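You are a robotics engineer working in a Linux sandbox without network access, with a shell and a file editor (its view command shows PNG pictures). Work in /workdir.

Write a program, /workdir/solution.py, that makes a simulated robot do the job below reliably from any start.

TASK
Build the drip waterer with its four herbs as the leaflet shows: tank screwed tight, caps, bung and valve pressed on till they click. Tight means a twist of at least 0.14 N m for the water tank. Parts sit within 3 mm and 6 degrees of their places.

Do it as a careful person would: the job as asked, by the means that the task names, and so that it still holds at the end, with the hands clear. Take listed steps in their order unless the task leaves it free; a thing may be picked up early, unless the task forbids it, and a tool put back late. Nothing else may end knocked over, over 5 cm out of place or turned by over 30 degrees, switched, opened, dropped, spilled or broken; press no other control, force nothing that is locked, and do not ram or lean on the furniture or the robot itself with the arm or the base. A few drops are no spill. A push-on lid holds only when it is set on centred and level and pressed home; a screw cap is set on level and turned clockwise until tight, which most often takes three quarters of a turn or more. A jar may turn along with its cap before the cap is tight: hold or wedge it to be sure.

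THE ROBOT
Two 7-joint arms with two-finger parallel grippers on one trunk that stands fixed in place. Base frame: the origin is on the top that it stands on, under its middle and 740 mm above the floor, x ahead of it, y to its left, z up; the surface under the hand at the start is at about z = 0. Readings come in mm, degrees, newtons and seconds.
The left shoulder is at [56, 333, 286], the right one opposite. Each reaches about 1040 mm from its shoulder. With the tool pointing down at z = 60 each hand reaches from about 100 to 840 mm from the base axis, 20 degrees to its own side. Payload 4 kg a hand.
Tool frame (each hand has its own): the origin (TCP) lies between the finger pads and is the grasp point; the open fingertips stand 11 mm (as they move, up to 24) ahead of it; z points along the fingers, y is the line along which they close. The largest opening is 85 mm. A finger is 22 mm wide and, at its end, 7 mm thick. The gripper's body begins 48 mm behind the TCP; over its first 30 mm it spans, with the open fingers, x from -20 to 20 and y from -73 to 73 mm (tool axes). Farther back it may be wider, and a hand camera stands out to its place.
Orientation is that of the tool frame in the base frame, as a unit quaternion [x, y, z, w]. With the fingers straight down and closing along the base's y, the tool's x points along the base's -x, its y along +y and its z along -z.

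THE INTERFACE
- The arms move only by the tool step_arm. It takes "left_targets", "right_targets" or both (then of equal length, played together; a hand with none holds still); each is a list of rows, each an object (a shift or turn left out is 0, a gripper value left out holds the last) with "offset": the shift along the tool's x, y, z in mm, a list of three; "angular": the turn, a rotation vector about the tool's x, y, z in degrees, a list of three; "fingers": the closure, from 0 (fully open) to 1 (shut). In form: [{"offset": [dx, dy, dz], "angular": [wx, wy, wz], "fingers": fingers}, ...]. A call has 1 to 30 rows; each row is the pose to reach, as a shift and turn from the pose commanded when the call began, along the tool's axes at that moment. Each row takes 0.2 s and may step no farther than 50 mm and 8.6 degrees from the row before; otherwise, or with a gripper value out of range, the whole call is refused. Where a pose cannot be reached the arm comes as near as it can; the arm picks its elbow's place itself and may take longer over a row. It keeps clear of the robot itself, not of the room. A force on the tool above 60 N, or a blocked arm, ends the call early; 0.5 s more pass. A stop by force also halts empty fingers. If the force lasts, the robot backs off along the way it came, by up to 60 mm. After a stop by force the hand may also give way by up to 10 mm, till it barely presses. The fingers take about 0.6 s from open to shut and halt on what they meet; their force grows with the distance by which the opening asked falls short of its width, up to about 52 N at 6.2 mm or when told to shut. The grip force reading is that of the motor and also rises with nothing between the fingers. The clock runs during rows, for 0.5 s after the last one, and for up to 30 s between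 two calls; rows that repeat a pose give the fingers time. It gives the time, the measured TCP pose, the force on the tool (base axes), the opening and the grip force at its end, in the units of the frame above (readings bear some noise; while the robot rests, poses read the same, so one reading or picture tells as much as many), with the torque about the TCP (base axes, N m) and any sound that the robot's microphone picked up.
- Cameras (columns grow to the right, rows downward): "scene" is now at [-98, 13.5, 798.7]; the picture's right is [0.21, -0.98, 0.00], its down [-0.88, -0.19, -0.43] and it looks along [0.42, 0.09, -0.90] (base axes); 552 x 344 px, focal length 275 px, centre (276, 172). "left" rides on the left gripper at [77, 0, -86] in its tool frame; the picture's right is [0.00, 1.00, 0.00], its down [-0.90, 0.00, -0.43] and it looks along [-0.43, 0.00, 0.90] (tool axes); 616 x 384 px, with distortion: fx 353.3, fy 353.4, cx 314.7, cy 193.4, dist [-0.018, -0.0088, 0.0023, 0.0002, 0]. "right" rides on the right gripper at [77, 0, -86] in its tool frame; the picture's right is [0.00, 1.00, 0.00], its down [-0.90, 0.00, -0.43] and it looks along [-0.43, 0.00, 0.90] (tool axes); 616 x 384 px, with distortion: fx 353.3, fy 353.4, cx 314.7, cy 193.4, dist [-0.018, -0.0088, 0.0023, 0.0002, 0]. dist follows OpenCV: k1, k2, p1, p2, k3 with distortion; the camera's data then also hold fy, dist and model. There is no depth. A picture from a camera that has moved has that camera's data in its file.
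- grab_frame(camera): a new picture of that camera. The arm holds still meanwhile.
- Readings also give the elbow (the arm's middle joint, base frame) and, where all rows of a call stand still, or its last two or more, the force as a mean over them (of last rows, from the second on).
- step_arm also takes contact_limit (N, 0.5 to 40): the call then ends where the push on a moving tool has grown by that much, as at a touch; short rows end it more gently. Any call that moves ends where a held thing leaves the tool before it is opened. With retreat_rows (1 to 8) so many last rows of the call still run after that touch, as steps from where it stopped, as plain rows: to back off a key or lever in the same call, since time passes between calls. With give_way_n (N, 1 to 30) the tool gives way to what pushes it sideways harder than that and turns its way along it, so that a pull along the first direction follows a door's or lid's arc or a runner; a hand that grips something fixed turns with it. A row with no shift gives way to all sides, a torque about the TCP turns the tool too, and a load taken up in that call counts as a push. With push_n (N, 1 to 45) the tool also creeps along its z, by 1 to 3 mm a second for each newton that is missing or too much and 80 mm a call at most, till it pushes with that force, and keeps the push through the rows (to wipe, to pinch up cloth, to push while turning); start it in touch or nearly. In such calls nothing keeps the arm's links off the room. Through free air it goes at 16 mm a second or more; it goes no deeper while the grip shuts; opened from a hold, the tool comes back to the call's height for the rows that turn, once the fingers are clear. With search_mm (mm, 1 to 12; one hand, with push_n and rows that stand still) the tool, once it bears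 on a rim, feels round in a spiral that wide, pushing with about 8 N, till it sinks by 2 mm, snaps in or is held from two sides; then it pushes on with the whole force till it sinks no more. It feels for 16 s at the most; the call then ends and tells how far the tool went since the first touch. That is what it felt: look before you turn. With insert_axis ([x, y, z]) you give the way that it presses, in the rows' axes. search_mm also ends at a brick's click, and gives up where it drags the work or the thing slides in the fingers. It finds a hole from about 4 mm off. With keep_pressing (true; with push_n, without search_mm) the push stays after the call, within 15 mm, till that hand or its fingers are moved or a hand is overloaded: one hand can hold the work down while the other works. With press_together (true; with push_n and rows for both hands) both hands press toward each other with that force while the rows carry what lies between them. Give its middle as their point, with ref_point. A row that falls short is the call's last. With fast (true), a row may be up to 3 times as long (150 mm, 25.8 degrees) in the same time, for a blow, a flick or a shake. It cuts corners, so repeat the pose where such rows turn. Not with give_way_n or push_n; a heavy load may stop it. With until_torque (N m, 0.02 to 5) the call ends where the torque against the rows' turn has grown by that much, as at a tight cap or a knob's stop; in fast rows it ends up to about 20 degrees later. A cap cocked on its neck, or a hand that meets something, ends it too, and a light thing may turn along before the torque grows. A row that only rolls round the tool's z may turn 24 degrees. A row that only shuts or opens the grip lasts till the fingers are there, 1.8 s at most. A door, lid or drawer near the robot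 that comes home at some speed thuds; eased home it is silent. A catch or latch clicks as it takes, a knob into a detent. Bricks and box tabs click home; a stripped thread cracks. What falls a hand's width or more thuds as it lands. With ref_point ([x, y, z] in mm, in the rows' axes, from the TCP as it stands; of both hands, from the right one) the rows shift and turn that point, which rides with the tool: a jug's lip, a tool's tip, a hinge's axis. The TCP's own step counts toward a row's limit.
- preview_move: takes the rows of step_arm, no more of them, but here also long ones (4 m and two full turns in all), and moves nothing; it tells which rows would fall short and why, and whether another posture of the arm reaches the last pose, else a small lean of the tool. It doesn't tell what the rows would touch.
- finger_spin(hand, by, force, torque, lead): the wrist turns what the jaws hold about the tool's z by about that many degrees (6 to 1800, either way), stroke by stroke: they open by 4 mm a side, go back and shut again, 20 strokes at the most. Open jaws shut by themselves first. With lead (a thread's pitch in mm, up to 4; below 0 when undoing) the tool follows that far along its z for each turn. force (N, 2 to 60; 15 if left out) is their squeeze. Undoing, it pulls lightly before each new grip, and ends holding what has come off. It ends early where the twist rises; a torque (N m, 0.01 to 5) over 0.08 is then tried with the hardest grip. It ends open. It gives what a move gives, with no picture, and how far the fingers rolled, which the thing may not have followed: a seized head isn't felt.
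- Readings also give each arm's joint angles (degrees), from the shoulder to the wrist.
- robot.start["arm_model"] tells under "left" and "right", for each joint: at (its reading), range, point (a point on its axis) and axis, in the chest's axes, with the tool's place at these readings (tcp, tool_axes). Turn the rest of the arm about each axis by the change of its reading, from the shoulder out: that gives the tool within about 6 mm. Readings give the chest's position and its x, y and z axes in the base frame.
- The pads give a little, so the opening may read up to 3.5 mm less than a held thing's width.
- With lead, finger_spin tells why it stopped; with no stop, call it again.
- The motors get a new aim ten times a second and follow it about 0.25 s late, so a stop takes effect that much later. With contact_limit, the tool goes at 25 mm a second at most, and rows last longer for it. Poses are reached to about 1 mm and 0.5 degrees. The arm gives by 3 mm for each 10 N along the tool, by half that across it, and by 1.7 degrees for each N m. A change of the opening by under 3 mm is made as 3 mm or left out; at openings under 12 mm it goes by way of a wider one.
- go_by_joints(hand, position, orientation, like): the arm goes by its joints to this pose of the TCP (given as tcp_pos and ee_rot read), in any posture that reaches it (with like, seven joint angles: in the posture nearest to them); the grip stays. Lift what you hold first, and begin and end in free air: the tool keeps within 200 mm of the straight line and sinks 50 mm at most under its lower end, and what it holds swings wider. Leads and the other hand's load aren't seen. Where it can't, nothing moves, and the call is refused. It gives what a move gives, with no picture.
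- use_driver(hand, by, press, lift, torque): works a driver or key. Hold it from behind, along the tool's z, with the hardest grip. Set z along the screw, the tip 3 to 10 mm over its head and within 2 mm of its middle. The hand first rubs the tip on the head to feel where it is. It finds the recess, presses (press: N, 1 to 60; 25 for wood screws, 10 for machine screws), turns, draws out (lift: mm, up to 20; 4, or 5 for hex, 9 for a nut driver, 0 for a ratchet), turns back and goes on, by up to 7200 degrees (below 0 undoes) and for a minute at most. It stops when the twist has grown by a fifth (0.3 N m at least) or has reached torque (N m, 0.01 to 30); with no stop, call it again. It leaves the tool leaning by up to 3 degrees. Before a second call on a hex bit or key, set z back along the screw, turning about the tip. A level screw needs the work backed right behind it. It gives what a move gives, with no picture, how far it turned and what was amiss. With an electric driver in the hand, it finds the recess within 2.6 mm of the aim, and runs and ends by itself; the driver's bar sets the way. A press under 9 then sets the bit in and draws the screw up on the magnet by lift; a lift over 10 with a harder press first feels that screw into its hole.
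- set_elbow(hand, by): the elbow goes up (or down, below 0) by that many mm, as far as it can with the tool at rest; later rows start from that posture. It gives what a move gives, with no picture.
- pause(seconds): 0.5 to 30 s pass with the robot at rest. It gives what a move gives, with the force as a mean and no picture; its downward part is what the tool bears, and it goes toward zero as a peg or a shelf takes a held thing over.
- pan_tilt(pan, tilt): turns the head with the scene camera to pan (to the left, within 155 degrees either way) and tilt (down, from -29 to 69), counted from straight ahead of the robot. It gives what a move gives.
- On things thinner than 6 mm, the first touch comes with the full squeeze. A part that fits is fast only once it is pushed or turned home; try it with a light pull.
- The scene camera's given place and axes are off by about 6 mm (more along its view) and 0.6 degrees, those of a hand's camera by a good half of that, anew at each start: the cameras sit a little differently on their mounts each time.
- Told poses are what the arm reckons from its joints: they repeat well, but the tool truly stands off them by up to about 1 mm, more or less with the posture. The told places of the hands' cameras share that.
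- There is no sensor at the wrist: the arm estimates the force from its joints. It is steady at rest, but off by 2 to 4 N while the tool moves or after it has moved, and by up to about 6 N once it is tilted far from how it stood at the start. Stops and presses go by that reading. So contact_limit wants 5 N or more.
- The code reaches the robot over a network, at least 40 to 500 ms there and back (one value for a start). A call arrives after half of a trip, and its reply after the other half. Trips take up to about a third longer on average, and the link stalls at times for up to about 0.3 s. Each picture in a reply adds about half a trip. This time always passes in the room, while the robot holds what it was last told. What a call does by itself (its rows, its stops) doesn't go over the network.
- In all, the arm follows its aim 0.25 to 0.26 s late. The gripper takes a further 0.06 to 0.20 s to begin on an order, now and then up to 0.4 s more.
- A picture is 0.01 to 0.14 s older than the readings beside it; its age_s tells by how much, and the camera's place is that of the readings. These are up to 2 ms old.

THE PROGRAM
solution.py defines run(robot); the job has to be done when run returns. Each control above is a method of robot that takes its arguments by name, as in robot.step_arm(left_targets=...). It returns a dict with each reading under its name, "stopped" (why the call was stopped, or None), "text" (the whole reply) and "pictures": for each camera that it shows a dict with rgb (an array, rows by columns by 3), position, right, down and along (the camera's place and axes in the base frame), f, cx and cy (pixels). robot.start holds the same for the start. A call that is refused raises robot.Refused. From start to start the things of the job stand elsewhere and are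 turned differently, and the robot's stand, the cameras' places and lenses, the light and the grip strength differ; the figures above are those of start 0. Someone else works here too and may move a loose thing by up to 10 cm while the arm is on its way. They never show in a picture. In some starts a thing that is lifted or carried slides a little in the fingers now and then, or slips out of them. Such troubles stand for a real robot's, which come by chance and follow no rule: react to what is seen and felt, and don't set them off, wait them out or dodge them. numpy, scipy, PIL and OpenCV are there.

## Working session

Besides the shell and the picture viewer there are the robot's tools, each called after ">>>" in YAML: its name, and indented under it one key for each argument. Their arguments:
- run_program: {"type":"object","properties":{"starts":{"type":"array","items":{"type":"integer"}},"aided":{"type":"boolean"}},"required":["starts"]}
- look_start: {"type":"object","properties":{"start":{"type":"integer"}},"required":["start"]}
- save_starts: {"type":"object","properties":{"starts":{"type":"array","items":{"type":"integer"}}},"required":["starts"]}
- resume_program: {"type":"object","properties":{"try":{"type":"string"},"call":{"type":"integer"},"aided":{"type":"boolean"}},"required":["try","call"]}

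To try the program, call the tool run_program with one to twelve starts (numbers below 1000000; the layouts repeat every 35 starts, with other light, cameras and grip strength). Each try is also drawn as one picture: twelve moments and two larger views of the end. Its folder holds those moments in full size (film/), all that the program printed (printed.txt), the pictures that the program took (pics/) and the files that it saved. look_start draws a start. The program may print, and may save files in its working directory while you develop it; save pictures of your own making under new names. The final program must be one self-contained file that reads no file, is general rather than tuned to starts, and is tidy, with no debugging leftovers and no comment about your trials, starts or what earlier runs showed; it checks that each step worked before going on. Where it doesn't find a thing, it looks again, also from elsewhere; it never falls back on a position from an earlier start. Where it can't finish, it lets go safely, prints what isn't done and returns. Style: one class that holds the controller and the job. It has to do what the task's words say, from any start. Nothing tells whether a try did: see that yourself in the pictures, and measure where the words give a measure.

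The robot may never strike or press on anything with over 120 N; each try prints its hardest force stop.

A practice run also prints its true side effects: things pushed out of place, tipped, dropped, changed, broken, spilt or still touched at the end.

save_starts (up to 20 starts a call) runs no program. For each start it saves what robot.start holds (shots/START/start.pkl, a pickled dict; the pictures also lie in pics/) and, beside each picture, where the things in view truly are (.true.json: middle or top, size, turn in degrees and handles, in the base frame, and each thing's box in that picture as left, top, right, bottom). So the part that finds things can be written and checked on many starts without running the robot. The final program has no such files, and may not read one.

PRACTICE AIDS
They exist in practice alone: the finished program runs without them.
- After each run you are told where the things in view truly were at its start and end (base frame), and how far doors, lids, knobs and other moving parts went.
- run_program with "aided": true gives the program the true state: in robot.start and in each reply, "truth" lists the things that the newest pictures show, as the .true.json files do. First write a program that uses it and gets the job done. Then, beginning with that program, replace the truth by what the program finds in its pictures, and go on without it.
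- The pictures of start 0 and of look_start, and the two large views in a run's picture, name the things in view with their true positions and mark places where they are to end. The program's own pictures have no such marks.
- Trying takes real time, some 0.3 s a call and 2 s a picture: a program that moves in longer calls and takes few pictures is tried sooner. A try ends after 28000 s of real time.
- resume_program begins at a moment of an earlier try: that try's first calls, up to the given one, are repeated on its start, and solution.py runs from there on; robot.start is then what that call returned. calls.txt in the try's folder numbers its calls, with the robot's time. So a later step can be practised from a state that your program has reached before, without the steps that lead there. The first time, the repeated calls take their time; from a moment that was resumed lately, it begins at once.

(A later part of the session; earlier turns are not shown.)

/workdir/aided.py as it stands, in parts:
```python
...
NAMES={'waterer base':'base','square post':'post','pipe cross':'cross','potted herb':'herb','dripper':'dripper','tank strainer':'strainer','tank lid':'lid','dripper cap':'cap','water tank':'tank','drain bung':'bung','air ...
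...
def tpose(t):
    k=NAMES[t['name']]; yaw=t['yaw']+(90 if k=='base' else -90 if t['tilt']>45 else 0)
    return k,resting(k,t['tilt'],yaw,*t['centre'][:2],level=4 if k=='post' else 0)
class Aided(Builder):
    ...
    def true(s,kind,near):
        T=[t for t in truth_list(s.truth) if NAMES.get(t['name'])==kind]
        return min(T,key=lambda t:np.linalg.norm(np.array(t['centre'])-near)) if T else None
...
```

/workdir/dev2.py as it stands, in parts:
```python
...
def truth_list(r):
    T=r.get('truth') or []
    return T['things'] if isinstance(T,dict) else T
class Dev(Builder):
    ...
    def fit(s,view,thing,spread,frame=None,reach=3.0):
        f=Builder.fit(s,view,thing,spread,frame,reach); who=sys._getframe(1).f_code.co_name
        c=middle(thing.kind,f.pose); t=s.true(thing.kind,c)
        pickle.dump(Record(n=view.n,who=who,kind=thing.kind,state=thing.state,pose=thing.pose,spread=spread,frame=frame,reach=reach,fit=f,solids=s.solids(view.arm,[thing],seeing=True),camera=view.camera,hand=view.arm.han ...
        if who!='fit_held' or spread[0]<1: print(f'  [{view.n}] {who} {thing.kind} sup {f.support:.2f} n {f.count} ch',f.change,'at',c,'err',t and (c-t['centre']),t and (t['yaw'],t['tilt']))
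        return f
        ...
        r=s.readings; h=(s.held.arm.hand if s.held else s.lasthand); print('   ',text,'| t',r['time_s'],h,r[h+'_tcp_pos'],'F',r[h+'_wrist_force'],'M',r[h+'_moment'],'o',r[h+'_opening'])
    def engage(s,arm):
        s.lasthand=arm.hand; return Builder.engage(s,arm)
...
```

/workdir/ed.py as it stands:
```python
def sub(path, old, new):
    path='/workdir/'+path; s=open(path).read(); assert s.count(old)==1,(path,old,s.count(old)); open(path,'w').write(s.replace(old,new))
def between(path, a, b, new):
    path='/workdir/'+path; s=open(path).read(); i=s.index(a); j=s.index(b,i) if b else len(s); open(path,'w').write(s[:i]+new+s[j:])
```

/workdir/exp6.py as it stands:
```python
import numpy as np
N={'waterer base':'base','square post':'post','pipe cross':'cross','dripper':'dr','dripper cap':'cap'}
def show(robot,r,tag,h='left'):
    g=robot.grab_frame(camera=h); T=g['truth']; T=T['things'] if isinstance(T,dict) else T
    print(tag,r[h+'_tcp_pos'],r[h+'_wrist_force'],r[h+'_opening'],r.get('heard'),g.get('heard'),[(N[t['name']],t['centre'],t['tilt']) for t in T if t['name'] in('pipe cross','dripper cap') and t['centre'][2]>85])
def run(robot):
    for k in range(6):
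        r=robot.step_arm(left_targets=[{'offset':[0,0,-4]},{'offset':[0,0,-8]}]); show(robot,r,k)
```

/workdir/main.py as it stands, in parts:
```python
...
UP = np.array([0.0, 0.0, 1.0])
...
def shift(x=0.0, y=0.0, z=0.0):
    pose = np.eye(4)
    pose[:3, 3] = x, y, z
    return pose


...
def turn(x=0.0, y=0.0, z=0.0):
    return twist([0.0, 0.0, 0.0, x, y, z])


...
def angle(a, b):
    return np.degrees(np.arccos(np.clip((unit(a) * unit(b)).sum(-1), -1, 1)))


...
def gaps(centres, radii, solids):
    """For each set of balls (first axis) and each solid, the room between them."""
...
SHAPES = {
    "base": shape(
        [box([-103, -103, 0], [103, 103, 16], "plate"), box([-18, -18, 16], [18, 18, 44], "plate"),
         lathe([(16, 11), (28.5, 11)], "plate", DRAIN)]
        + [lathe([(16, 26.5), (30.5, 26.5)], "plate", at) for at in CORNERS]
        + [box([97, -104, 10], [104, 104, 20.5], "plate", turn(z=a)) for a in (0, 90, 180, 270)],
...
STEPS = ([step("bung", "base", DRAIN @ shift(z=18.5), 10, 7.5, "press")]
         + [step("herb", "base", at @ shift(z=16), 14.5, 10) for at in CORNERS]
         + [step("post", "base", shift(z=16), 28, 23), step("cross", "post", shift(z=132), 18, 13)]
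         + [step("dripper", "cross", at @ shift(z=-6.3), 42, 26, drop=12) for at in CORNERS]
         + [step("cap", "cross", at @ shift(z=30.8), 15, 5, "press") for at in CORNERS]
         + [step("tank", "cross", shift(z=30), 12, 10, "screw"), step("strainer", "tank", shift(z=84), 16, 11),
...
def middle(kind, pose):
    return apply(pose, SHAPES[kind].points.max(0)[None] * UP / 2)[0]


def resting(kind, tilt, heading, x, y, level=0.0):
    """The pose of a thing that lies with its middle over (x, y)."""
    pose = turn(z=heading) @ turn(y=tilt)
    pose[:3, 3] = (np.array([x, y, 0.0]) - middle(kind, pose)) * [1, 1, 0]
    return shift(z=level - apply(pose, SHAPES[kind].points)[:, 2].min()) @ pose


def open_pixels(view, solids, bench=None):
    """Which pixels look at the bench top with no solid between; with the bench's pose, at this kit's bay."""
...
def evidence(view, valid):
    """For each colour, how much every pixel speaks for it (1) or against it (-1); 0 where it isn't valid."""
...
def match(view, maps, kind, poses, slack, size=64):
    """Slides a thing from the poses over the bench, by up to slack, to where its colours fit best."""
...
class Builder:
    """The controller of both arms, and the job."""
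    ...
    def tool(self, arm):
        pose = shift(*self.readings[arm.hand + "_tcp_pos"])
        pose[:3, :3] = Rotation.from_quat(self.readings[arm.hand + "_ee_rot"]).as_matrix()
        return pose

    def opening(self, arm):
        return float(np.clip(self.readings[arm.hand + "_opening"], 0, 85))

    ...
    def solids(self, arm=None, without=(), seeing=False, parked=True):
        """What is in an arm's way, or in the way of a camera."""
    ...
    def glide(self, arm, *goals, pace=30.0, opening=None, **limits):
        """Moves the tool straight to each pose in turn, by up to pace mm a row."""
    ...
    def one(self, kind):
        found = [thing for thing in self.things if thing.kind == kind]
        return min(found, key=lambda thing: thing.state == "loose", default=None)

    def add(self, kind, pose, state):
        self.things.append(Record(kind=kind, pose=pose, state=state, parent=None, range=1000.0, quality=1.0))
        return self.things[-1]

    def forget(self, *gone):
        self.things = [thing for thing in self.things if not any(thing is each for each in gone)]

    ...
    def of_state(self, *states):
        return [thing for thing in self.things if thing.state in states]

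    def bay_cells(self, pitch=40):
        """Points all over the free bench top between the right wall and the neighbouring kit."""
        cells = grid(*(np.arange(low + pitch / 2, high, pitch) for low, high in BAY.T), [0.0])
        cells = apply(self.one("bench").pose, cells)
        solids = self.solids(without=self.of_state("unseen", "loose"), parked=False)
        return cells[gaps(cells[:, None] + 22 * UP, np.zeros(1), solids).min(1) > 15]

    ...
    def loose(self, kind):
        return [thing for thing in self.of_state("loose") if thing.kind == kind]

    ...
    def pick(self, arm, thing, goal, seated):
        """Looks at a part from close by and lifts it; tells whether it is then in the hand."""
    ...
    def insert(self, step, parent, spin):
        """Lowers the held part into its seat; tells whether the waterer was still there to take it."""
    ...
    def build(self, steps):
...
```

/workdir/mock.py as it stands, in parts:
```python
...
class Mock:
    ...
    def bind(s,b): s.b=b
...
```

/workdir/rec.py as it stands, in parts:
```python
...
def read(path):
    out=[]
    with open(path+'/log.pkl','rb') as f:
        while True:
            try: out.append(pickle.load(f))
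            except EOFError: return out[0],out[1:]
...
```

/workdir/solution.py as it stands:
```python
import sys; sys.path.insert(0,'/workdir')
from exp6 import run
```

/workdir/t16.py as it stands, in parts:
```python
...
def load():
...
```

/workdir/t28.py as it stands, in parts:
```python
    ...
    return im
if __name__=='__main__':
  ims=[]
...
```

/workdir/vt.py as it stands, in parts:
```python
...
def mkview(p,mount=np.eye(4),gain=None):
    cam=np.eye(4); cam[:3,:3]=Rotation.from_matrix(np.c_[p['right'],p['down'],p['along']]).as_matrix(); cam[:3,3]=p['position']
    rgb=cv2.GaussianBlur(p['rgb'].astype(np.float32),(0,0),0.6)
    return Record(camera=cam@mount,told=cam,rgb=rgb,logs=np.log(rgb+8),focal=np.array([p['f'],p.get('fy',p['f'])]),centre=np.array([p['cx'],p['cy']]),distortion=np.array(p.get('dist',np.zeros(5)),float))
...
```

```bash
cd /workdir; cat > off.py <<'E'
"""offline planner test with perfect perception"""
from main import *
import main, json, glob, time, sys
from mock import Mock
from aided import NAMES, tpose
class M(Mock):
    def finger_spin(s,**k): return {'stopped':None,'text':'tight','heard':''}
class Off(Builder):
    def setup(s,n):
        s.log=[]
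        for f in sorted(glob.glob(f'/workdir/shots/{n%35}/pics/*.true.json'))[::-1]:
            for t in json.load(open(f))['things']:
                if t['name'] not in NAMES: continue
                k,p=tpose(t)
                if not any(x.kind==k and np.linalg.norm(x.pose[:3,3]-p[:3,3])<5 for x in s.things): s.add(k,p,'fixed' if k=='base' else 'loose')
        post=s.one('post').pose[:3,3]*[1,1,0]
        s.add('bench',shift(*post+[272,-282,0]),'fixed'); s.one('post').parent=s.add('rack',shift(*post+[-26.5,47,0]),'fixed'); s.add('leaflet',shift(*post+[45,330,0]),'fixed')
        rng=np.random.default_rng(n); P=np.array([t.pose[:3,3] for t in s.of_state('loose')])
        for k,f in SHAPES.items():
            while len(s.loose(k))<f.count:
                c=s.bay_cells(15); room=gaps(c[:,None]+10*UP,np.zeros(1),s.solids(without=[s.one('bench')],parked=False)).min(1)
                c=c[(room>f.size+12)&(cdist(c,P).min(1)<130)&(c[:,0]<post[0]+130)&(c[:,0]>60)&(c[:,1]>post[1]-200)&(c[:,1]<post[1]+700)]; x,y,_=c[rng.integers(len(c))]
                s.add(k,resting(k,f.rests[0],rng.uniform(0,360),x,y),'loose').fake=True
        for a in s.arms.values(): s.robot.width=0; s.glide(a,shift(z=max(0,370-s.tool(a)[2,3]))@s.tool(a),opening=85)
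    def picture(s,arm=None): return Record(arm=arm)
    def confirm(s,v,t): s.robot.width=0; return True
    def set_fingers(s,arm,o):
        who=sys._getframe(1); s.robot.width=who.f_locals['width'] if who.f_code.co_name=='pick' and o<who.f_locals['width'] else 0
        return Builder.set_fingers(s,arm,o)
    def measure_held(s,v): pass
    def locate(s,v,t): return t.pose
    def sits(s,a,t): return True
    def note(s,t): pass
    def press(s,a,f): s.heard='snap'
    def screw(s,a): pass
    def put_down(s,g): s.log.append('relay '+s.held.thing.kind); return Builder.put_down(s,g)
    def install(s,st):
        s.cur=st
        try: return Builder.install(s,st)
        except RuntimeError as e:
            s.log.append(f'!{e} '+str([(middle(t.kind,t.pose)[:2].round().tolist(),hasattr(t,"fake")) for t in s.loose(st.kind)])); 
            if s.stop: raise KeyError
            if s.held: s.forget(s.held.thing); s.held=None
            else: s.forget(s.loose(st.kind)[0])
            s.add(st.kind,s.one(st.parent).pose@st.seat,'seated'); return True
def make(n,stop=False):
    m=M(n%35); b=Off(m); m.bind(b); b.setup(n); b.stop=stop; return b
if __name__=='__main__':
    for n in map(int,sys.argv[1:]):
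        t=time.process_time(); b=make(n); ok=b.build(STEPS); print(n,ok,'sim %.0f cpu %.0f'%(b.robot.t,time.process_time()-t),b.log,flush=True)
E
python3 off.py 0
```

```text
0 True sim 472 cpu 93 ['relay dripper', 'relay tank', 'relay tank', '!the lid is out of reach [([574.0, 410.0], False)]', 'relay valve']
```

```bash
cd /workdir; python3 - <<'E'
from ed import *
sub('off.py',"s.add('leaflet',shift(*post+[45,330,0]),'fixed')","""pose=shift(*post+[50,330,0])
        from vt import mkview
        v=mkview(s.robot.start['pictures']['scene']); maps=evidence(v,open_pixels(v,s.solids(without=s.things,seeing=True)))
        for room,turns in((110,range(-9,10,3)),(15,np.arange(-2,2.1,.5))): f=match(v,maps,'leaflet',[pose@turn(z=a) for a in turns],room,size=160); pose=f.pose
        s.add('leaflet',pose,'fixed'); s.log.append('leaf %s %.2f'%((pose[:2,3]-post[:2]).round(),f.quality))""")
E
(OMP_NUM_THREADS=1 python3 off.py $(seq 0 34) > tmp/off1.txt 2>&1 &) ; echo "import sys; sys.path.insert(0,'/workdir')
from dev2 import run" > solution.py; python3 - <<'E'
import sys; sys.path.insert(0,'/workdir')
from ed import *
sub('dev2.py',"if who!='fit_held' or spread[0]<1:","if who!='fit_held' or spread[0]<1 or f.support>0.97:")
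sub('dev2.py',"if who!='fit_held' or spread[0]<1 or f.support>0.97:","if who!='fit_held' or spread[0]<1:")
sub('dev2.py',"    def engage(s,arm):","""    def pick(s,arm,thing,goal,seated):
        print('  pick',arm.hand,thing.kind,middle(thing.kind,thing.pose),'seated' if seated else ('to',goal[:3,3],goal[:3,2])); r=Builder.pick(s,arm,thing,goal,seated)
        print('   picked',r,'o',s.opening(arm),'tilt %.0f'%angle(s.tool(arm)[:3,2],-UP)); return r
    def engage(s,arm):""")
E
```

```text
(no output)
```

>>> run_program:
  starts: [0,2]
  aided: true

```text
start 0: the program ran to its end; ended at 1298 s after 589 calls; force stops 0; side effects: none; picture: runs/021_start0/film.png
truly, at the start (base frame, mm): waterer base middle [243.0, 163.0, 22.0], turned -98.0 degrees; square post middle [462.0, -155.0, 79.0], turned -90.0 degrees; pipe cross middle [167.0, 487.0, 21.0], turned 109.0 degrees; potted herb middle [117.0, -36.0, 42.0], turned -41.0 degrees; dripper middle [312.0, -156.0, 6.0], turned 143.0 degrees; potted herb middle [65.0, -156.0, 42.0], turned -113.0 degrees; dripper middle [468.0, -231.0, 6.0], turned 121.0 degrees; potted herb middle [324.0, -9.0, 42.0], turned -53.0 degrees; dripper middle [219.0, -79.0, 6.0], turned 105.0 degrees; potted herb middle [353.0, -325.0, 42.0], turned -171.0 degrees; dripper middle [262.0, -277.0, 6.0], turned -58.0 degrees; tank strainer middle [533.0, 544.0, 16.0], turned 127.0 degrees; tank lid middle [574.0, 410.0, 15.0], turned 69.0 degrees; dripper cap middle [217.0, -212.0, 10.0], turned -57.0 degrees; dripper cap middle [442.0, 28.0, 10.0], turned 162.0 degrees; dripper cap middle [414.0, 219.0, 10.0], turned -141.0 degrees
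truly, at the end (base frame, mm): waterer base middle [243.0, 163.0, 22.0], turned -98.0 degrees; square post middle [243.0, 163.0, 91.0], turned -8.0 degrees; pipe cross middle [243.0, 163.0, 169.0], turned 170.0 degrees; potted herb middle [178.0, 113.0, 58.0], turned -77.0 degrees; potted herb middle [193.0, 229.0, 58.0], turned 179.0 degrees; potted herb middle [308.0, 212.0, 58.0], turned -31.0 degrees; potted herb middle [293.0, 97.0, 58.0], turned -59.0 degrees; tank strainer middle [533.0, 544.0, 16.0], turned 127.0 degrees; tank lid middle [574.0, 410.0, 15.0], turned 69.0 degrees; dripper cap middle [310.0, 210.0, 189.0], turned 51.0 degrees; dripper cap middle [196.0, 230.0, 189.0], turned -159.0 degrees; dripper cap middle [176.0, 116.0, 189.0], turned 124.0 degrees; dripper cap middle [290.0, 96.0, 189.0], turned -67.0 degrees; water tank middle [427.0, 318.0, 50.0], turned 47.0 degrees; air valve middle [247.0, 19.0, 9.0], turned 169.0 degrees; drain bung middle [166.0, 174.0, 31.0], turned 29.0 degrees
FAILED 15  t 1297.9 cpu 201

start 2: the program ran to its end; ended at 2367 s after 923 calls; force stops 0; side effects: none; picture: runs/021_start2/film.png
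truly, at the start (base frame, mm): waterer base middle [309.0, 50.0, 22.0], turned -90.0 degrees; square post middle [462.0, -255.0, 79.0], turned -90.0 degrees; pipe cross middle [317.0, 294.0, 21.0], turned -1.0 degrees; potted herb middle [52.0, -116.0, 42.0], turned -7.0 degrees; dripper middle [446.0, 100.0, 6.0], turned 139.0 degrees; potted herb middle [104.0, 59.0, 42.0], turned -163.0 degrees; dripper middle [240.0, -286.0, 6.0], turned 160.0 degrees; potted herb middle [298.0, -108.0, 42.0], turned -82.0 degrees; dripper middle [342.0, -200.0, 6.0], turned -171.0 degrees; potted herb middle [222.0, -205.0, 42.0], turned -166.0 degrees; dripper middle [508.0, -273.0, 6.0], turned 59.0 degrees; tank strainer middle [517.0, 329.0, 16.0], turned 4.0 degrees; tank lid middle [450.0, 203.0, 15.0], turned -87.0 degrees; dripper cap middle [323.0, -349.0, 10.0], turned 6.0 degrees; dripper cap middle [158.0, -239.0, 10.0], turned -15.0 degrees; dripper cap middle [292.0, -196.0, 10.0], turned 108.0 degrees
truly, at the end (base frame, mm): waterer base middle [287.0, 19.0, 22.0], turned -72.0 degrees; square post middle [287.0, 19.0, 91.0], turned 18.0 degrees; pipe cross middle [287.0, 19.0, 169.0], turned 19.0 degrees; potted herb middle [212.0, 56.0, 58.0], turned -21.0 degrees; potted herb middle [360.0, -19.0, 58.0], turned 155.0 degrees; potted herb middle [323.0, 92.0, 58.0], turned -65.0 degrees; potted herb middle [250.0, -54.0, 58.0], turned -149.0 degrees; tank strainer middle [517.0, 329.0, 16.0], turned 4.0 degrees; tank lid middle [450.0, 203.0, 15.0], turned -87.0 degrees; dripper cap middle [323.0, 92.0, 189.0], turned 149.0 degrees; dripper cap middle [361.0, -17.0, 189.0], turned -100.0 degrees; dripper cap middle [251.0, -55.0, 189.0], turned 83.0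 degrees; dripper cap middle [213.0, 55.0, 190.0], turned 34.0 degrees; water tank middle [377.0, 307.0, 50.0], turned 30.0 degrees; air valve middle [333.0, -266.0, 9.0], turned 158.0 degrees; drain bung middle [213.0, -6.0, 31.0], turned 130.0 degrees
FAILED 15  t 2366.9 cpu 343
```

```bash
cd /workdir; cat > lg.sh <<'E'
#!/bin/bash
# lg.sh run from to
awk -v a="$2" -v b="$3" '/^== /{n=$2} n>=a&&n<=b' runs/$1/log.txt | grep -v "the force on the tool changed by as much" | sed -E 's/ M \[[^]]*\]//; s/  +/ /g; s/\[ /[/g' | cut -c1-${4:-150}
E
chmod +x lg.sh; ./lg.sh 021_start0 15 15 330 | head -50; cat tmp/off1.txt | cut -c1-250
```

```text
== 15 tank call 332 t 670.5 cpu 72
 pick left tank [372.3 357.1 29.5] ('to', array([377.5, 417.5, 0. ]), array([0., 0., 1.]))
 [337] confirm tank sup 0.92 n 100 ch [0.9 -0.4 0. 0. 0. -0.9] at [371.6 357.3 29.5] err None None
 picked True o 58.8 tilt 15
 [345] fit_held tank sup 0.57 n 188 ch [-0.6 -0.1 -0.5 -0.1 0.3 -0.3] at [377.6 416.8 94.7] err None None
 [345] held tank slide [-0.6 -0.1 -0.5 -0.1 0.3 -0.3] err None None
 pick left tank [377.5 417.5 50. ] seated
 picked False o 85.0 tilt 0
 [408] stopped (right hand): the held thing left the tool; the commanded pose is now the measured one
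a move fell short: stopped (right hand): the held thing left the tool; the commanded pose is now the measured one
== 15 tank call 408 t 850.8 cpu 105
 pick left tank [238.8 450.9 29.5] ('to', array([427.5, 367.5, 29.5]), array([-0., -1., 0.]))
 [417] confirm tank sup 0.87 n 103 ch [-0.9 0. 0. 0. 0. -0.7] at [238.9 449.4 29.5] err None None
 picked True o 58.5 tilt 15
 [423] fit_held tank sup 0.87 n 233 ch [0. 0. 0. -0.1 -0.3 -0.3] at [427.7 317.4 74.1] err None None
 [423] held tank slide [0.1 0. 0. -0.1 -0.3 -0.3] err None None
 pick left tank [427.5 317.5 29.5] ('to', array([202.5, 442.5, 29.5]), array([1., 0., 0.]))
 [429] confirm tank sup 0.96 n 143 ch [-0.6 -0.4 0. 0. 0. -0.4] at [448.1 317.1 29.5] err None None
 picked False o 85.0 tilt 15
 pick left tank [448.1 317.1 29.5] ('to', array([427.5, 317.5, 0. ]), array([0., 0., 1.]))
 [431] confirm tank sup 0.98 n 132 ch [-0.3 0.1 0. 0. 0. -0.5] at [447.9 317.3 29.5] err None None
 picked True o 58.5 tilt 45
 [438] fit_held tank sup 0.84 n 113 ch [0.3 0.1 -0.3 -0. -1.1 0.1] at [428. 317.7 94.3] err None None
 [438] held tank slide [0.4 0.1 -0.3 -0. -1.1 0.1] err None None
 pick left tank [427.5 317.5 50. ] seated
 picked False o 85.0 tilt 0
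no tank was found
== 15 tank call 573 t 1254.2 cpu 191
a move fell short: None
== 15 tank call 579 t 1270.9 cpu 195
a move fell short: None
== 15 tank call 584 t 1284.2 cpu 198
a move fell short: None
0 True sim 467 cpu 54 ['leaf [ 70. 293.] 0.58', 'relay dripper', 'relay tank', 'relay valve']
1 True sim 443 cpu 31 ['leaf [128. 340.] 0.41', 'relay dripper', 'relay tank', 'relay valve']
2 True sim 489 cpu 41 ['leaf [ 53. 307.] 0.48', 'relay tank', 'relay tank', 'relay valve']
3 True sim 434 cpu 24 ['leaf [ 66. 352.] 0.53', 'relay tank']
4 True sim 449 cpu 36 ['leaf [ 69. 295.] 0.50', 'relay dripper', 'relay tank']
5 True sim 439 cpu 48 ['leaf [ 56. 328.] 0.32', '!no way to the dripper [([219.0, -302.0], False)]', 'relay tank', 'relay valve']
6 True sim 435 cpu 22 ['leaf [ 41. 314.] 0.28', 'relay tank']
7 True sim 409 cpu 27 ['leaf [ 54. 353.] 0.43', 'relay tank']
8 True sim 390 cpu 127 ['leaf [ 60. 350.] 0.49', '!the dripper is out of reach [([92.0, -498.0], False), ([367.0, -760.0], False)]', '!the dripper is out of reach [([367.0, -760.0], False)]', 'relay tank', 'relay tank']
9 True sim 434 cpu 25 ['leaf [ 51. 280.] 0.29', 'relay tank']
10 True sim 455 cpu 29 ['leaf [ 55. 326.] 0.51', 'relay tank', 'relay valve']
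11 True sim 445 cpu 151 ['leaf [ 59. 318.] 0.23', 'relay cap', '!the dripper is out of reach [([54.0, -203.0], False)]', 'relay tank', 'relay tank']
12 True sim 420 cpu 97 ['leaf [ 51. 366.] 0.27', '!no way to the bung [([146.0, 380.0], True)]', 'relay dripper', '!the dripper is out of reach [([496.0, -222.0], False)]', 'relay tank', 'relay valve']
13 True sim 409 cpu 79 ['leaf [ 55. 316.] 0.29', '!the dripper is out of reach [([108.0, -16.0], False)]', 'relay tank']
14 True sim 361 cpu 353 ['leaf [ 62. 329.] 0.53', 'relay cap', '!the dripper is out of reach [([110.0, 0.0], False), ([168.0, -312.0], False)]', '!the dripper is out of reach [([168.0, -312.0], False)]', '!the tank is out of reach [([146.0, -430.0], 
15 True sim 449 cpu 92 ['leaf [ 44. 310.] 0.39', 'relay tank', 'relay tank', 'relay tank', '!the valve is out of reach [([86.0, -74.0], True)]']
16 True sim 404 cpu 19 ['leaf [155. 347.] 0.14', '!no way to the cap [([31.0, -252.0], False)]', 'relay tank']
17 True sim 461 cpu 30 ['leaf [ 55. 308.] 0.48', 'relay tank']
18 True sim 415 cpu 25 ['leaf [ 54. 301.] 0.49', 'relay tank']
19 True sim 397 cpu 75 ['leaf [ 50. 311.] 0.45', 'relay tank', '!no way to the tank [([282.0, -290.0], True)]', '!the valve is out of reach [([102.0, -30.0], True)]']
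20 True sim 478 cpu 30 ['leaf [ 62. 373.] 0.50', 'relay dripper', 'relay dripper', 'relay tank']
21 True sim 427 cpu 144 ['leaf [ 64. 324.] 0.49', '!the dripper is out of reach [([131.0, 126.0], False), ([21.0, -82.0], False)]', '!the dripper is out of reach [([21.0, -82.0], False)]', 'relay tank', 'relay tank', 'relay valve']
22 True sim 384 cpu 72 ['leaf [ 63. 385.] 0.58', 'relay tank', '!the valve is out of reach [([356.0, 40.0], True)]']
23 True sim 462 cpu 99 ['leaf [ 76. 320.] 0.39', 'relay dripper', 'relay dripper', 'relay tank', 'relay tank', '!the valve is out of reach [([146.0, -444.0], True)]']
24 True sim 474 cpu 30 ['leaf [ 55. 307.] 0.51', 'relay tank', 'relay tank']
25 True sim 421 cpu 28 ['leaf [ 58. 328.] 0.47', 'relay tank', 'relay tank']
26 True sim 452 cpu 28 ['leaf [ 72. 324.] 0.55', 'relay tank', 'relay valve']
```

View /workdir/runs/021_start0/film.png

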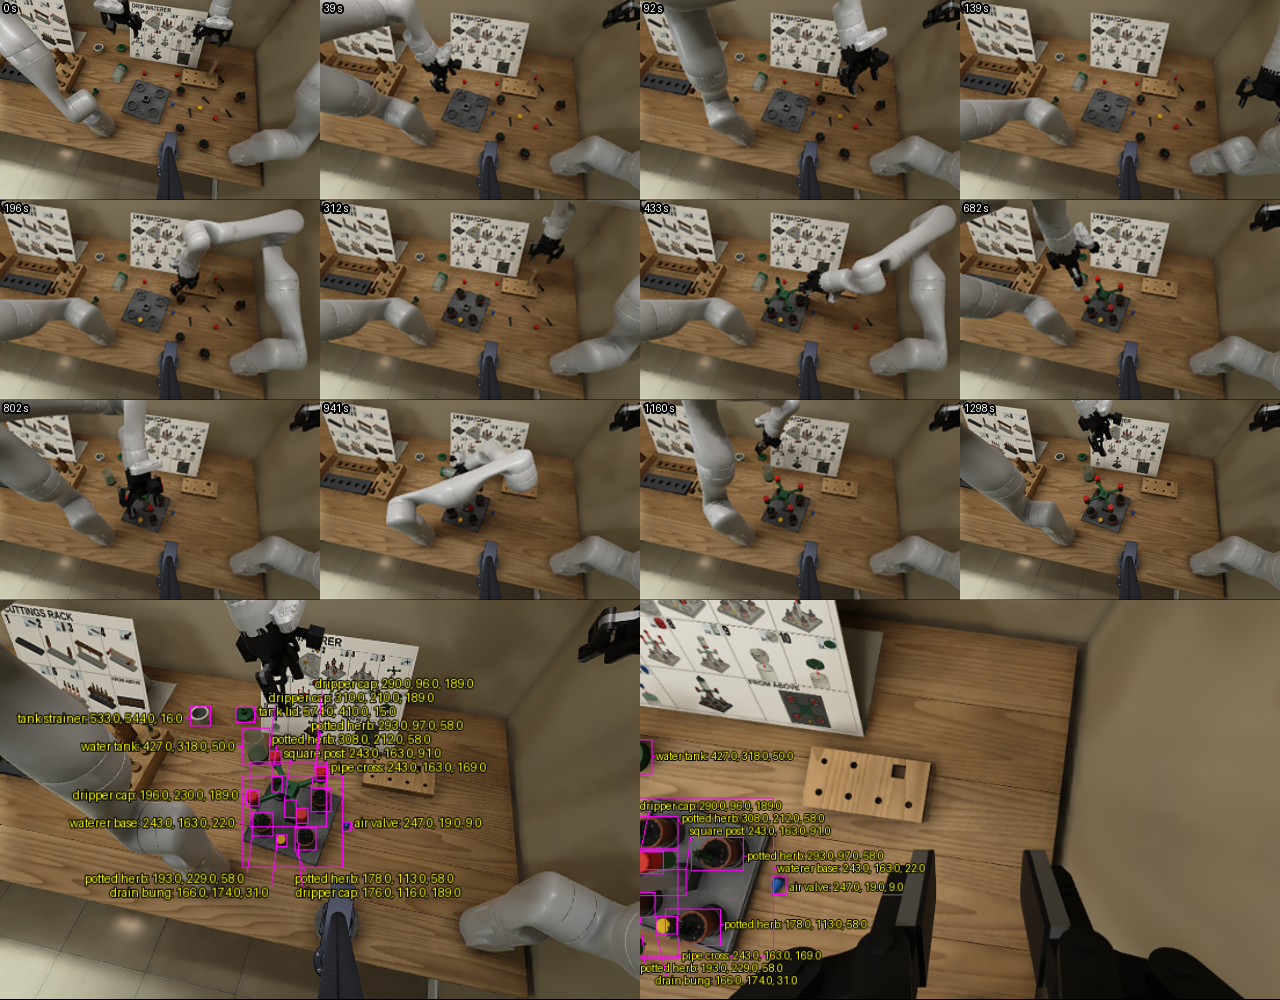

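```bash
cd /workdir; cat > t30.py <<'E'
import rec,sys,numpy as np
from dev2 import truth_list,NAMES
st,L=rec.read('runs/'+sys.argv[1]); a,b=int(sys.argv[2]),int(sys.argv[3]); kinds=sys.argv[4:]
import os,pickle
f='runs/'+sys.argv[1]+'/first_call.pkl'; n0=pickle.load(open(f,'rb')) if os.path.exists(f) else 0
for i,(n,k,r) in enumerate(L,n0+1):
    if a<=i<=b and isinstance(r,dict):
        h=k.get('hand') or k.get('camera') or ('left' if 'left_targets' in k else 'right')
        print(i,n[:5],h,*([r['time_s'],r[h+'_tcp_pos'],r[h+'_opening'],r[h+'_wrist_force'],r.get('heard') or ''] if 'time_s' in r else []),[(t['centre'],t['tilt']) for t in truth_list(r) if NAMES.get(t['name']) in kinds])
E
python3 t30.py 021_start0 344 411 tank | grep -v grab| cut -c1-150; ./lg.sh 021_start2 0 15 170 | grep -v "fit_held\|confirm\|locate\|held \|pick\|eased" | head -90
```

```text
344 go_by left 709.9 [379.1, 412.0, 81.2] 58.8 [2.0, -1.4, -2.8]  []
346 step_ left 713.5 [379.1, 412.3, 37.8] 58.8 [2.2, -0.8, -2.9]  []
347 step_ left 714.8 [379.0, 412.2, 37.7] 74.8 [2.2, -0.8, -3.1]  []
348 step_ left 717.0 [378.8, 412.8, 132.8] 74.8 [1.6, -1.7, -5.3]  []
349 go_by left 719.1 [379.0, 412.5, 312.8] 74.5 [2.5, -1.5, -4.5]  []
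350 go_by left 723.5 [378.0, 417.6, 171.9] 74.5 [-0.2, -0.4, -1.4]  []
351 step_ left 724.8 [378.0, 417.5, 171.8] 85.3 [-0.3, -0.2, -1.5]  []
353 go_by left 728.5 [393.6, 366.2, 274.7] 85.3 [0.8, -0.1, -1.4]  []
355 go_by left 732.0 [245.8, 446.6, 246.4] 85.3 [1.7, -1.6, -2.1]  []
357 go_by left 736.2 [199.8, -37.7, 316.7] 85.3 [0.0, 0.5, -1.6]  []
358 go_by left 737.5 [200.8, -37.6, 266.3] 85.3 [-0.2, -0.5, 0.4]  []
360 go_by left 742.0 [520.0, 431.7, 274.9] 85.3 [0.2, -2.0, -1.4]  []
362 go_by left 746.0 [405.9, 165.3, 354.9] 85.3 [0.1, 0.8, -2.0]  []
364 go_by left 750.6 [412.7, -136.1, 325.3] 85.3 [-0.4, -0.5, -0.6]  []
366 go_by left 755.3 [487.8, -167.3, 584.2] 85.3 [-2.9, 0.3, -0.5]  []
367 go_by left 760.6 [127.6, 200.5, 275.3] 85.3 [1.1, -1.8, -0.8]  []
369 go_by left 765.5 [385.5, 567.3, 337.8] 85.3 [-0.1, -0.7, -1.5]  []
371 go_by left 770.8 [592.7, 399.7, 355.0] 85.3 [-1.3, -0.2, -1.6]  []
373 go_by left 775.7 [31.9, 640.3, 354.4] 85.3 [0.3, -1.0, -1.5]  []
375 go_by left 779.8 [365.4, 454.7, 405.9] 85.3 [-2.6, 0.3, -0.6]  []
376 go_by left 782.5 [319.6, 47.5, 355.5] 85.3 [-0.6, 0.6, -0.4]  []
378 go_by left 785.9 [54.6, 208.0, 337.6] 85.3 [2.4, -1.6, -1.3]  []
380 go_by left 788.1 [55.0, 208.6, 387.9] 85.3 [0.4, -0.9, -2.9]  []
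381 go_by left 790.4 [202.7, 362.0, 372.7] 85.3 [0.3, -1.8, -1.0]  []
382 go_by left 793.0 [49.5, 554.1, 344.8] 85.3 [1.6, -1.1, -1.7]  []
384 go_by left 796.5 [362.0, 305.9, 335.3] 85.3 [-1.9, 0.6, -1.3]  []
385 go_by left 799.0 [172.8, -103.8, 317.5] 85.3 [0.5, 0.4, -1.4]  []
387 go_by left 802.0 [112.7, 114.1, 322.2] 85.3 [1.3, -0.7, -1.4]  []
389 go_by left 807.5 [320.1, -112.7, 354.8] 85.3 [-1.1, 1.1, -1.6]  []
391 go_by left 811.1 [340.3, -209.2, 319.5] 85.3 [-0.8, 0.1, -1.4]  []
393 go_by left 815.0 [274.1, -318.6, 187.9] 85.3 [1.5, 0.1, -2.3]  []
394 go_by left 817.0 [248.8, -352.2, 216.5] 85.3 [1.5, -0.6, -1.8]  []
396 go_by left 820.5 [561.3, -87.2, 334.5] 85.3 [-0.1, -0.5, 0.1]  []
397 go_by left 825.7 [210.2, 590.0, 516.1] 85.3 [0.2, -1.2, -3.4]  []
398 go_by right 830.1 [298.0, -324.6, 222.4] 29.2 [-0.1, -0.4, -0.4]  []
399 go_by right 832.3 [204.2, -227.3, 238.2] 29.2 [-1.2, -2.0, 2.5]  []
400 go_by right 834.1 [204.6, -366.2, 258.8] 29.2 [-0.8, -1.3, 1.0]  []
402 go_by right 838.2 [473.5, -145.8, 159.2] 29.2 [1.5, 0.6, 0.6]  []
403 go_by right 841.0 [326.5, 367.0, 175.1] 29.2 [-0.4, -0.9, -0.2]  []
405 go_by right 845.4 [443.5, 429.5, 155.1] 29.2 [0.7, 1.2, 1.2]  []
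407 go_by right 849.1 [340.7, 397.9, 131.5] 27.9 [1.7, -2.6, 12.1]  []
408 go_by right 850.8 [283.6, 385.8, 127.3] 29.9 [0.1, -1.2, 1.1]  []
409 go_by right 852.6 [283.5, 385.4, 177.5] 29.9 [-0.5, -1.1, 2.7]  []
410 go_by right 856.0 [289.7, -87.5, 344.8] 29.9 [-0.2, -0.8, 1.2]  []
 [15] find_rack rack sup 0.77 n 26 ch [-0.6 -0.4 0. 0. 0. 0.3] at [431.3 -206.1 15.5] err None None
 [19] measure_base base sup 1.00 n 770 ch [1. 0.6 0. 0. 0. 3.1] at [309.3 48.9 22. ] err [0.3 -1.1 0. ] (-90.0, 0)
things [('valve', 0.58)] 23 bench [271.9 -287. ]
== 0 bung call 68 t 176.4 cpu 31
 left 6.5 | t 301.1 right [243.0, 38.9, 63.6] F [0.1, -1.9, 1.4] o 24.0
 pushed, left 5.8 | t 303.2 right [243.1, 38.6, 62.8] F [0.0, -5.1, 12.6] o 24.0
 pressed 20 | t 305.3 right [243.4, 38.6, 61.1] F [-0.7, -5.9, 18.8] o 24.0
 pressed 27 | t 307.5 right [243.3, 38.4, 59.7] F [-1.4, -8.8, 28.0] o 24.0
 [108] heard: snap
 pressed 34 | t 309.7 right [242.8, 38.9, 55.9] F [-4.4, -7.7, 34.6] o 24.0
 [112] sits bung sup 1.00 n 31 ch [0.1 0.9 -0.4 -0.1 0.7 0. ] at [231.2 50.9 30.6] err None None
== 1 herb call 112 t 315.9 cpu 76
 left 0.7 | t 347.2 right [367.4, 109.3, 66.1] F [1.7, 0.6, 0.8] o 49.3
 [127] sits herb sup 0.93 n 116 ch [0.6 -1.4 -0.4 0.5 -0.9 0. ] at [367.5 107.1 57.1] err [0.5 -0.9 -0.9] (-84.0, 0)
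== 2 herb call 127 t 350.6 cpu 78
 left 0.5 | t 379.2 right [368.9, -8.5, 64.6] F [-1.3, -0.2, 0.4] o 49.6
 [142] sits herb sup 0.92 n 108 ch [-1.3 0.1 -0.7 0. 0.1 0. ] at [365.5 -8.3 56.8] err [-1.5 -0.3 -1.2] (136.0, 0)
== 3 herb call 142 t 382.9 cpu 81
 left 0.4 | t 407.8 right [253.1, -5.8, 65.1] F [-0.6, -1.3, 0.0] o 49.3
 [156] sits herb sup 0.91 n 108 ch [-0.6 -1.1 -1.4 -0.6 -0. 0. ] at [250.3 -8.7 56.1] err [-0.7 -0.7 -1.9] (-167.0, 0)
== 4 herb call 156 t 411.6 cpu 84
 left 1.8 | t 441.1 right [254.0, 106.4, 65.9] F [-1.5, -0.5, 0.8] o 48.6
 pushed, left 0.9 | t 443.2 right [253.3, 107.3, 65.0] F [-3.4, -0.8, 10.4] o 48.6
 [173] sits herb sup 0.92 n 108 ch [-1.7 1.6 -1. 0.1 -0.5 0. ] at [249.1 109.5 56.5] err [-0.9 0.5 -1.5] (-40.0, 0)
== 5 post call 173 t 447.2 cpu 86
 left 0.6 | t 474.8 right [308.8, 48.8, 157.5] F [-1.2, 0.3, 1.5] o 19.8
 [188] sits post sup 0.97 n 122 ch [-0.8 0.8 -1.1 -0.2 -0.4 -0.1] at [309. 49.6 89.9] err [0. -0.4 -1.1] (0.0, 0)
== 6 cross call 188 t 478.2 cpu 88
 left 0.6 | t 505.6 right [310.5, 48.4, 185.9] F [-1.0, 0.8, 0.5] o 38.4
 [202] sits cross sup 0.89 n 345 ch [-1. 1.6 0.9 -0.3 -0.6 -0.3] at [309.4 50. 169.9] err [0.4 0. 0.9] (0.0, 0)
== 7 dripper call 202 t 509.3 cpu 91
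 left 15.4 | t 542.1 right [271.9, -14.9, 211.6] F [0.2, 1.2, 1.2] o 14.4
 [217] sits dripper sup 1.00 n 23 ch [-0.1 0.4 6.4 -0.2 0.2 0. ] at [251.5 -7.6 174.1] err [1.5 0.4 6.1] (-127.0, 0)
== 8 dripper call 217 t 545.9 cpu 95
 left 10.6 | t 581.8 right [263.6, 95.4, 206.4] F [0.0, -2.6, 1.7] o 14.4
 [235] sits dripper sup 1.00 n 25 ch [3.1 -1. 3.5 1. 0.2 0. ] at [251.6 108.1 171.2] err [0.6 -0.9 5.2] (-118.0, 2)
== 9 dripper call 235 t 585.5 cpu 98
 left 13.2 | t 622.3 right [375.9, 90.7, 208.3] F [0.1, 0.5, 1.3] o 14.4
 [251] sits dripper sup 0.93 n 28 ch [1.1 -0.5 2.3 0.4 -0.2 0. ] at [368.3 107.4 170. ] err [1.3 -0.6 2. ] (-167.0, 0)
== 10 dripper call 251 t 626.2 cpu 100
 REFUSED go_by_joints it found no way there; nothing moved
 REFUSED go_by_joints it found no way there; nothing moved
 left 11.0 | t 669.9 right [371.7, -27.6, 207.6] F [0.7, -1.0, 0.7] o 14.4
 [274] sits dripper sup 0.81 n 21 ch [0.6 -1.6 -3.8 -0.6 0.2 0. ] at [367. -10.2 163.9] err [1. -2.2 -4.1] (180.0, 0)
== 11 cap call 274 t 673.8 cpu 103
 left -0.8 | t 708.6 right [249.7, -5.9, 203.6] F [-2.2, 1.0, 3.3] o 25.0
 pressed 20 | t 710.8 right [247.9, -7.2, 195.1] F [-5.6, -5.5, 16.9] o 25.0
 [289] heard: snap
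 pressed 27 | t 712.9 right [246.9, -8.2, 189.9] F [-8.1, -9.2, 22.0] o 25.0
 [293] sits cap sup 1.00 n 63 ch [-0.1 0.9 1.7 0.1 -0.5 0. ] at [250.2 -5.7 190.5] err [1.2 0.3 1.5] (63.0, 0)
== 12 cap call 293 t 719.6 cpu 107
 left -1.0 | t 751.2 right [249.6, 111.1, 206.1] F [-1.0, 0.9, 0.3] o 25.0
 pressed 20 | t 753.3 right [246.8, 115.6, 196.0] F [-7.5, 1.9, 16.1] o 25.0
 pressed 27 | t 755.9 right [244.4, 117.7, 190.2] F [-9.1, 4.1, 25.9] o 25.0
 pressed 34 | t 758.0 right [242.9, 118.8, 187.6] F [-12.8, 5.3, 33.2] o 24.3
 [313] sits cap sup 1.00 n 68 ch [-0.8 -1.4 1.9 -0.6 -1.5 0. ] at [252.2 108.1 190.7] err [0.2 -0.9 0.7] (-28.0, 0)
 pressed 25 | t 770.9 right [245.6, 115.8, 208.2] F [-6.4, 4.6, 19.3] o 0.0
 pressed 35 | t 773.1 right [243.8, 119.2, 203.6] F [-10.2, 5.5, 34.2] o 0.0
 pressed 45 | t 775.2 right [242.1, 120.7, 200.1] F [-12.6, 7.4, 43.2] o 0.0
 pressed 45 | t 777.3 right [241.7, 120.8, 198.5] F [-13.7, 7.7, 43.9] o 0.0
== 13 cap call 321 t 781.4 cpu 111
 left -0.8 | t 813.7 right [370.9, 109.2, 205.0] F [0.1, 0.3, 2.2] o 25.0
 pressed 20 | t 815.9 right [373.9, 112.6, 195.5] F [5.5, 2.1, 16.0] o 25.0
 pressed 27 | t 818.0 right [377.4, 114.1, 191.3] F [7.2, 5.0, 23.5] o 25.0
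 pressed 34 | t 820.1 right [379.2, 115.7, 187.2] F [9.6, 5.0, 31.1] o 25.0
 [341] sits cap sup 1.00 n 61 ch [-0.1 -0.4 2.5 -0.5 -0.9 0. ] at [366.7 107.6 191.3] err [-0.3 -0.4 1.3] (130.0, 0)
 pressed 25 | t 833.6 right [376.4, 113.6, 209.9] F [5.7, 7.2, 18.2] o 0.0
 [345] heard: snap
 pressed 35 | t 835.8 right [379.8, 116.3, 204.3] F [10.0, 8.8, 31.6] o 0.0
== 14 cap call 347 t 839.6 cpu 115
 left -0.9 | t 872.0 right [369.3, -10.9, 206.6] F [0.5, -0.2, 1.7] o 25.0
 pressed 20 | t 874.1 right [373.7, -12.5, 197.3] F [3.7, -6.5, 17.8] o 25.0
 pressed 27 | t 876.2 right [376.2, -13.9, 192.0] F [6.6, -10.6, 25.9] o 25.0
 [364] heard: snap
 pressed 34 | t 878.3 right [377.7, -15.4, 187.7] F [4.2, -12.7, 30.9] o 25.3
 [368] sits cap sup 1.00 n 46 ch [-0.4 0.3 0.4 -1.3 -0.6 0. ] at [366.7 -8. 189.2] err [-0.3 0. 0.2] (-119.0, 0)
== 15 tank call 368 t 885.4 cpu 117
no tank was found
== 15 tank call 538 t 1338.5 cpu 187
no tank was found
== 15 tank call 708 t 1787.7 cpu 248
no tank was found
== 15 tank call 857 t 2185.3 cpu 301
a move fell short: None
== 15 tank call 901 t 2304.4 cpu 327
a move fell short: None
```

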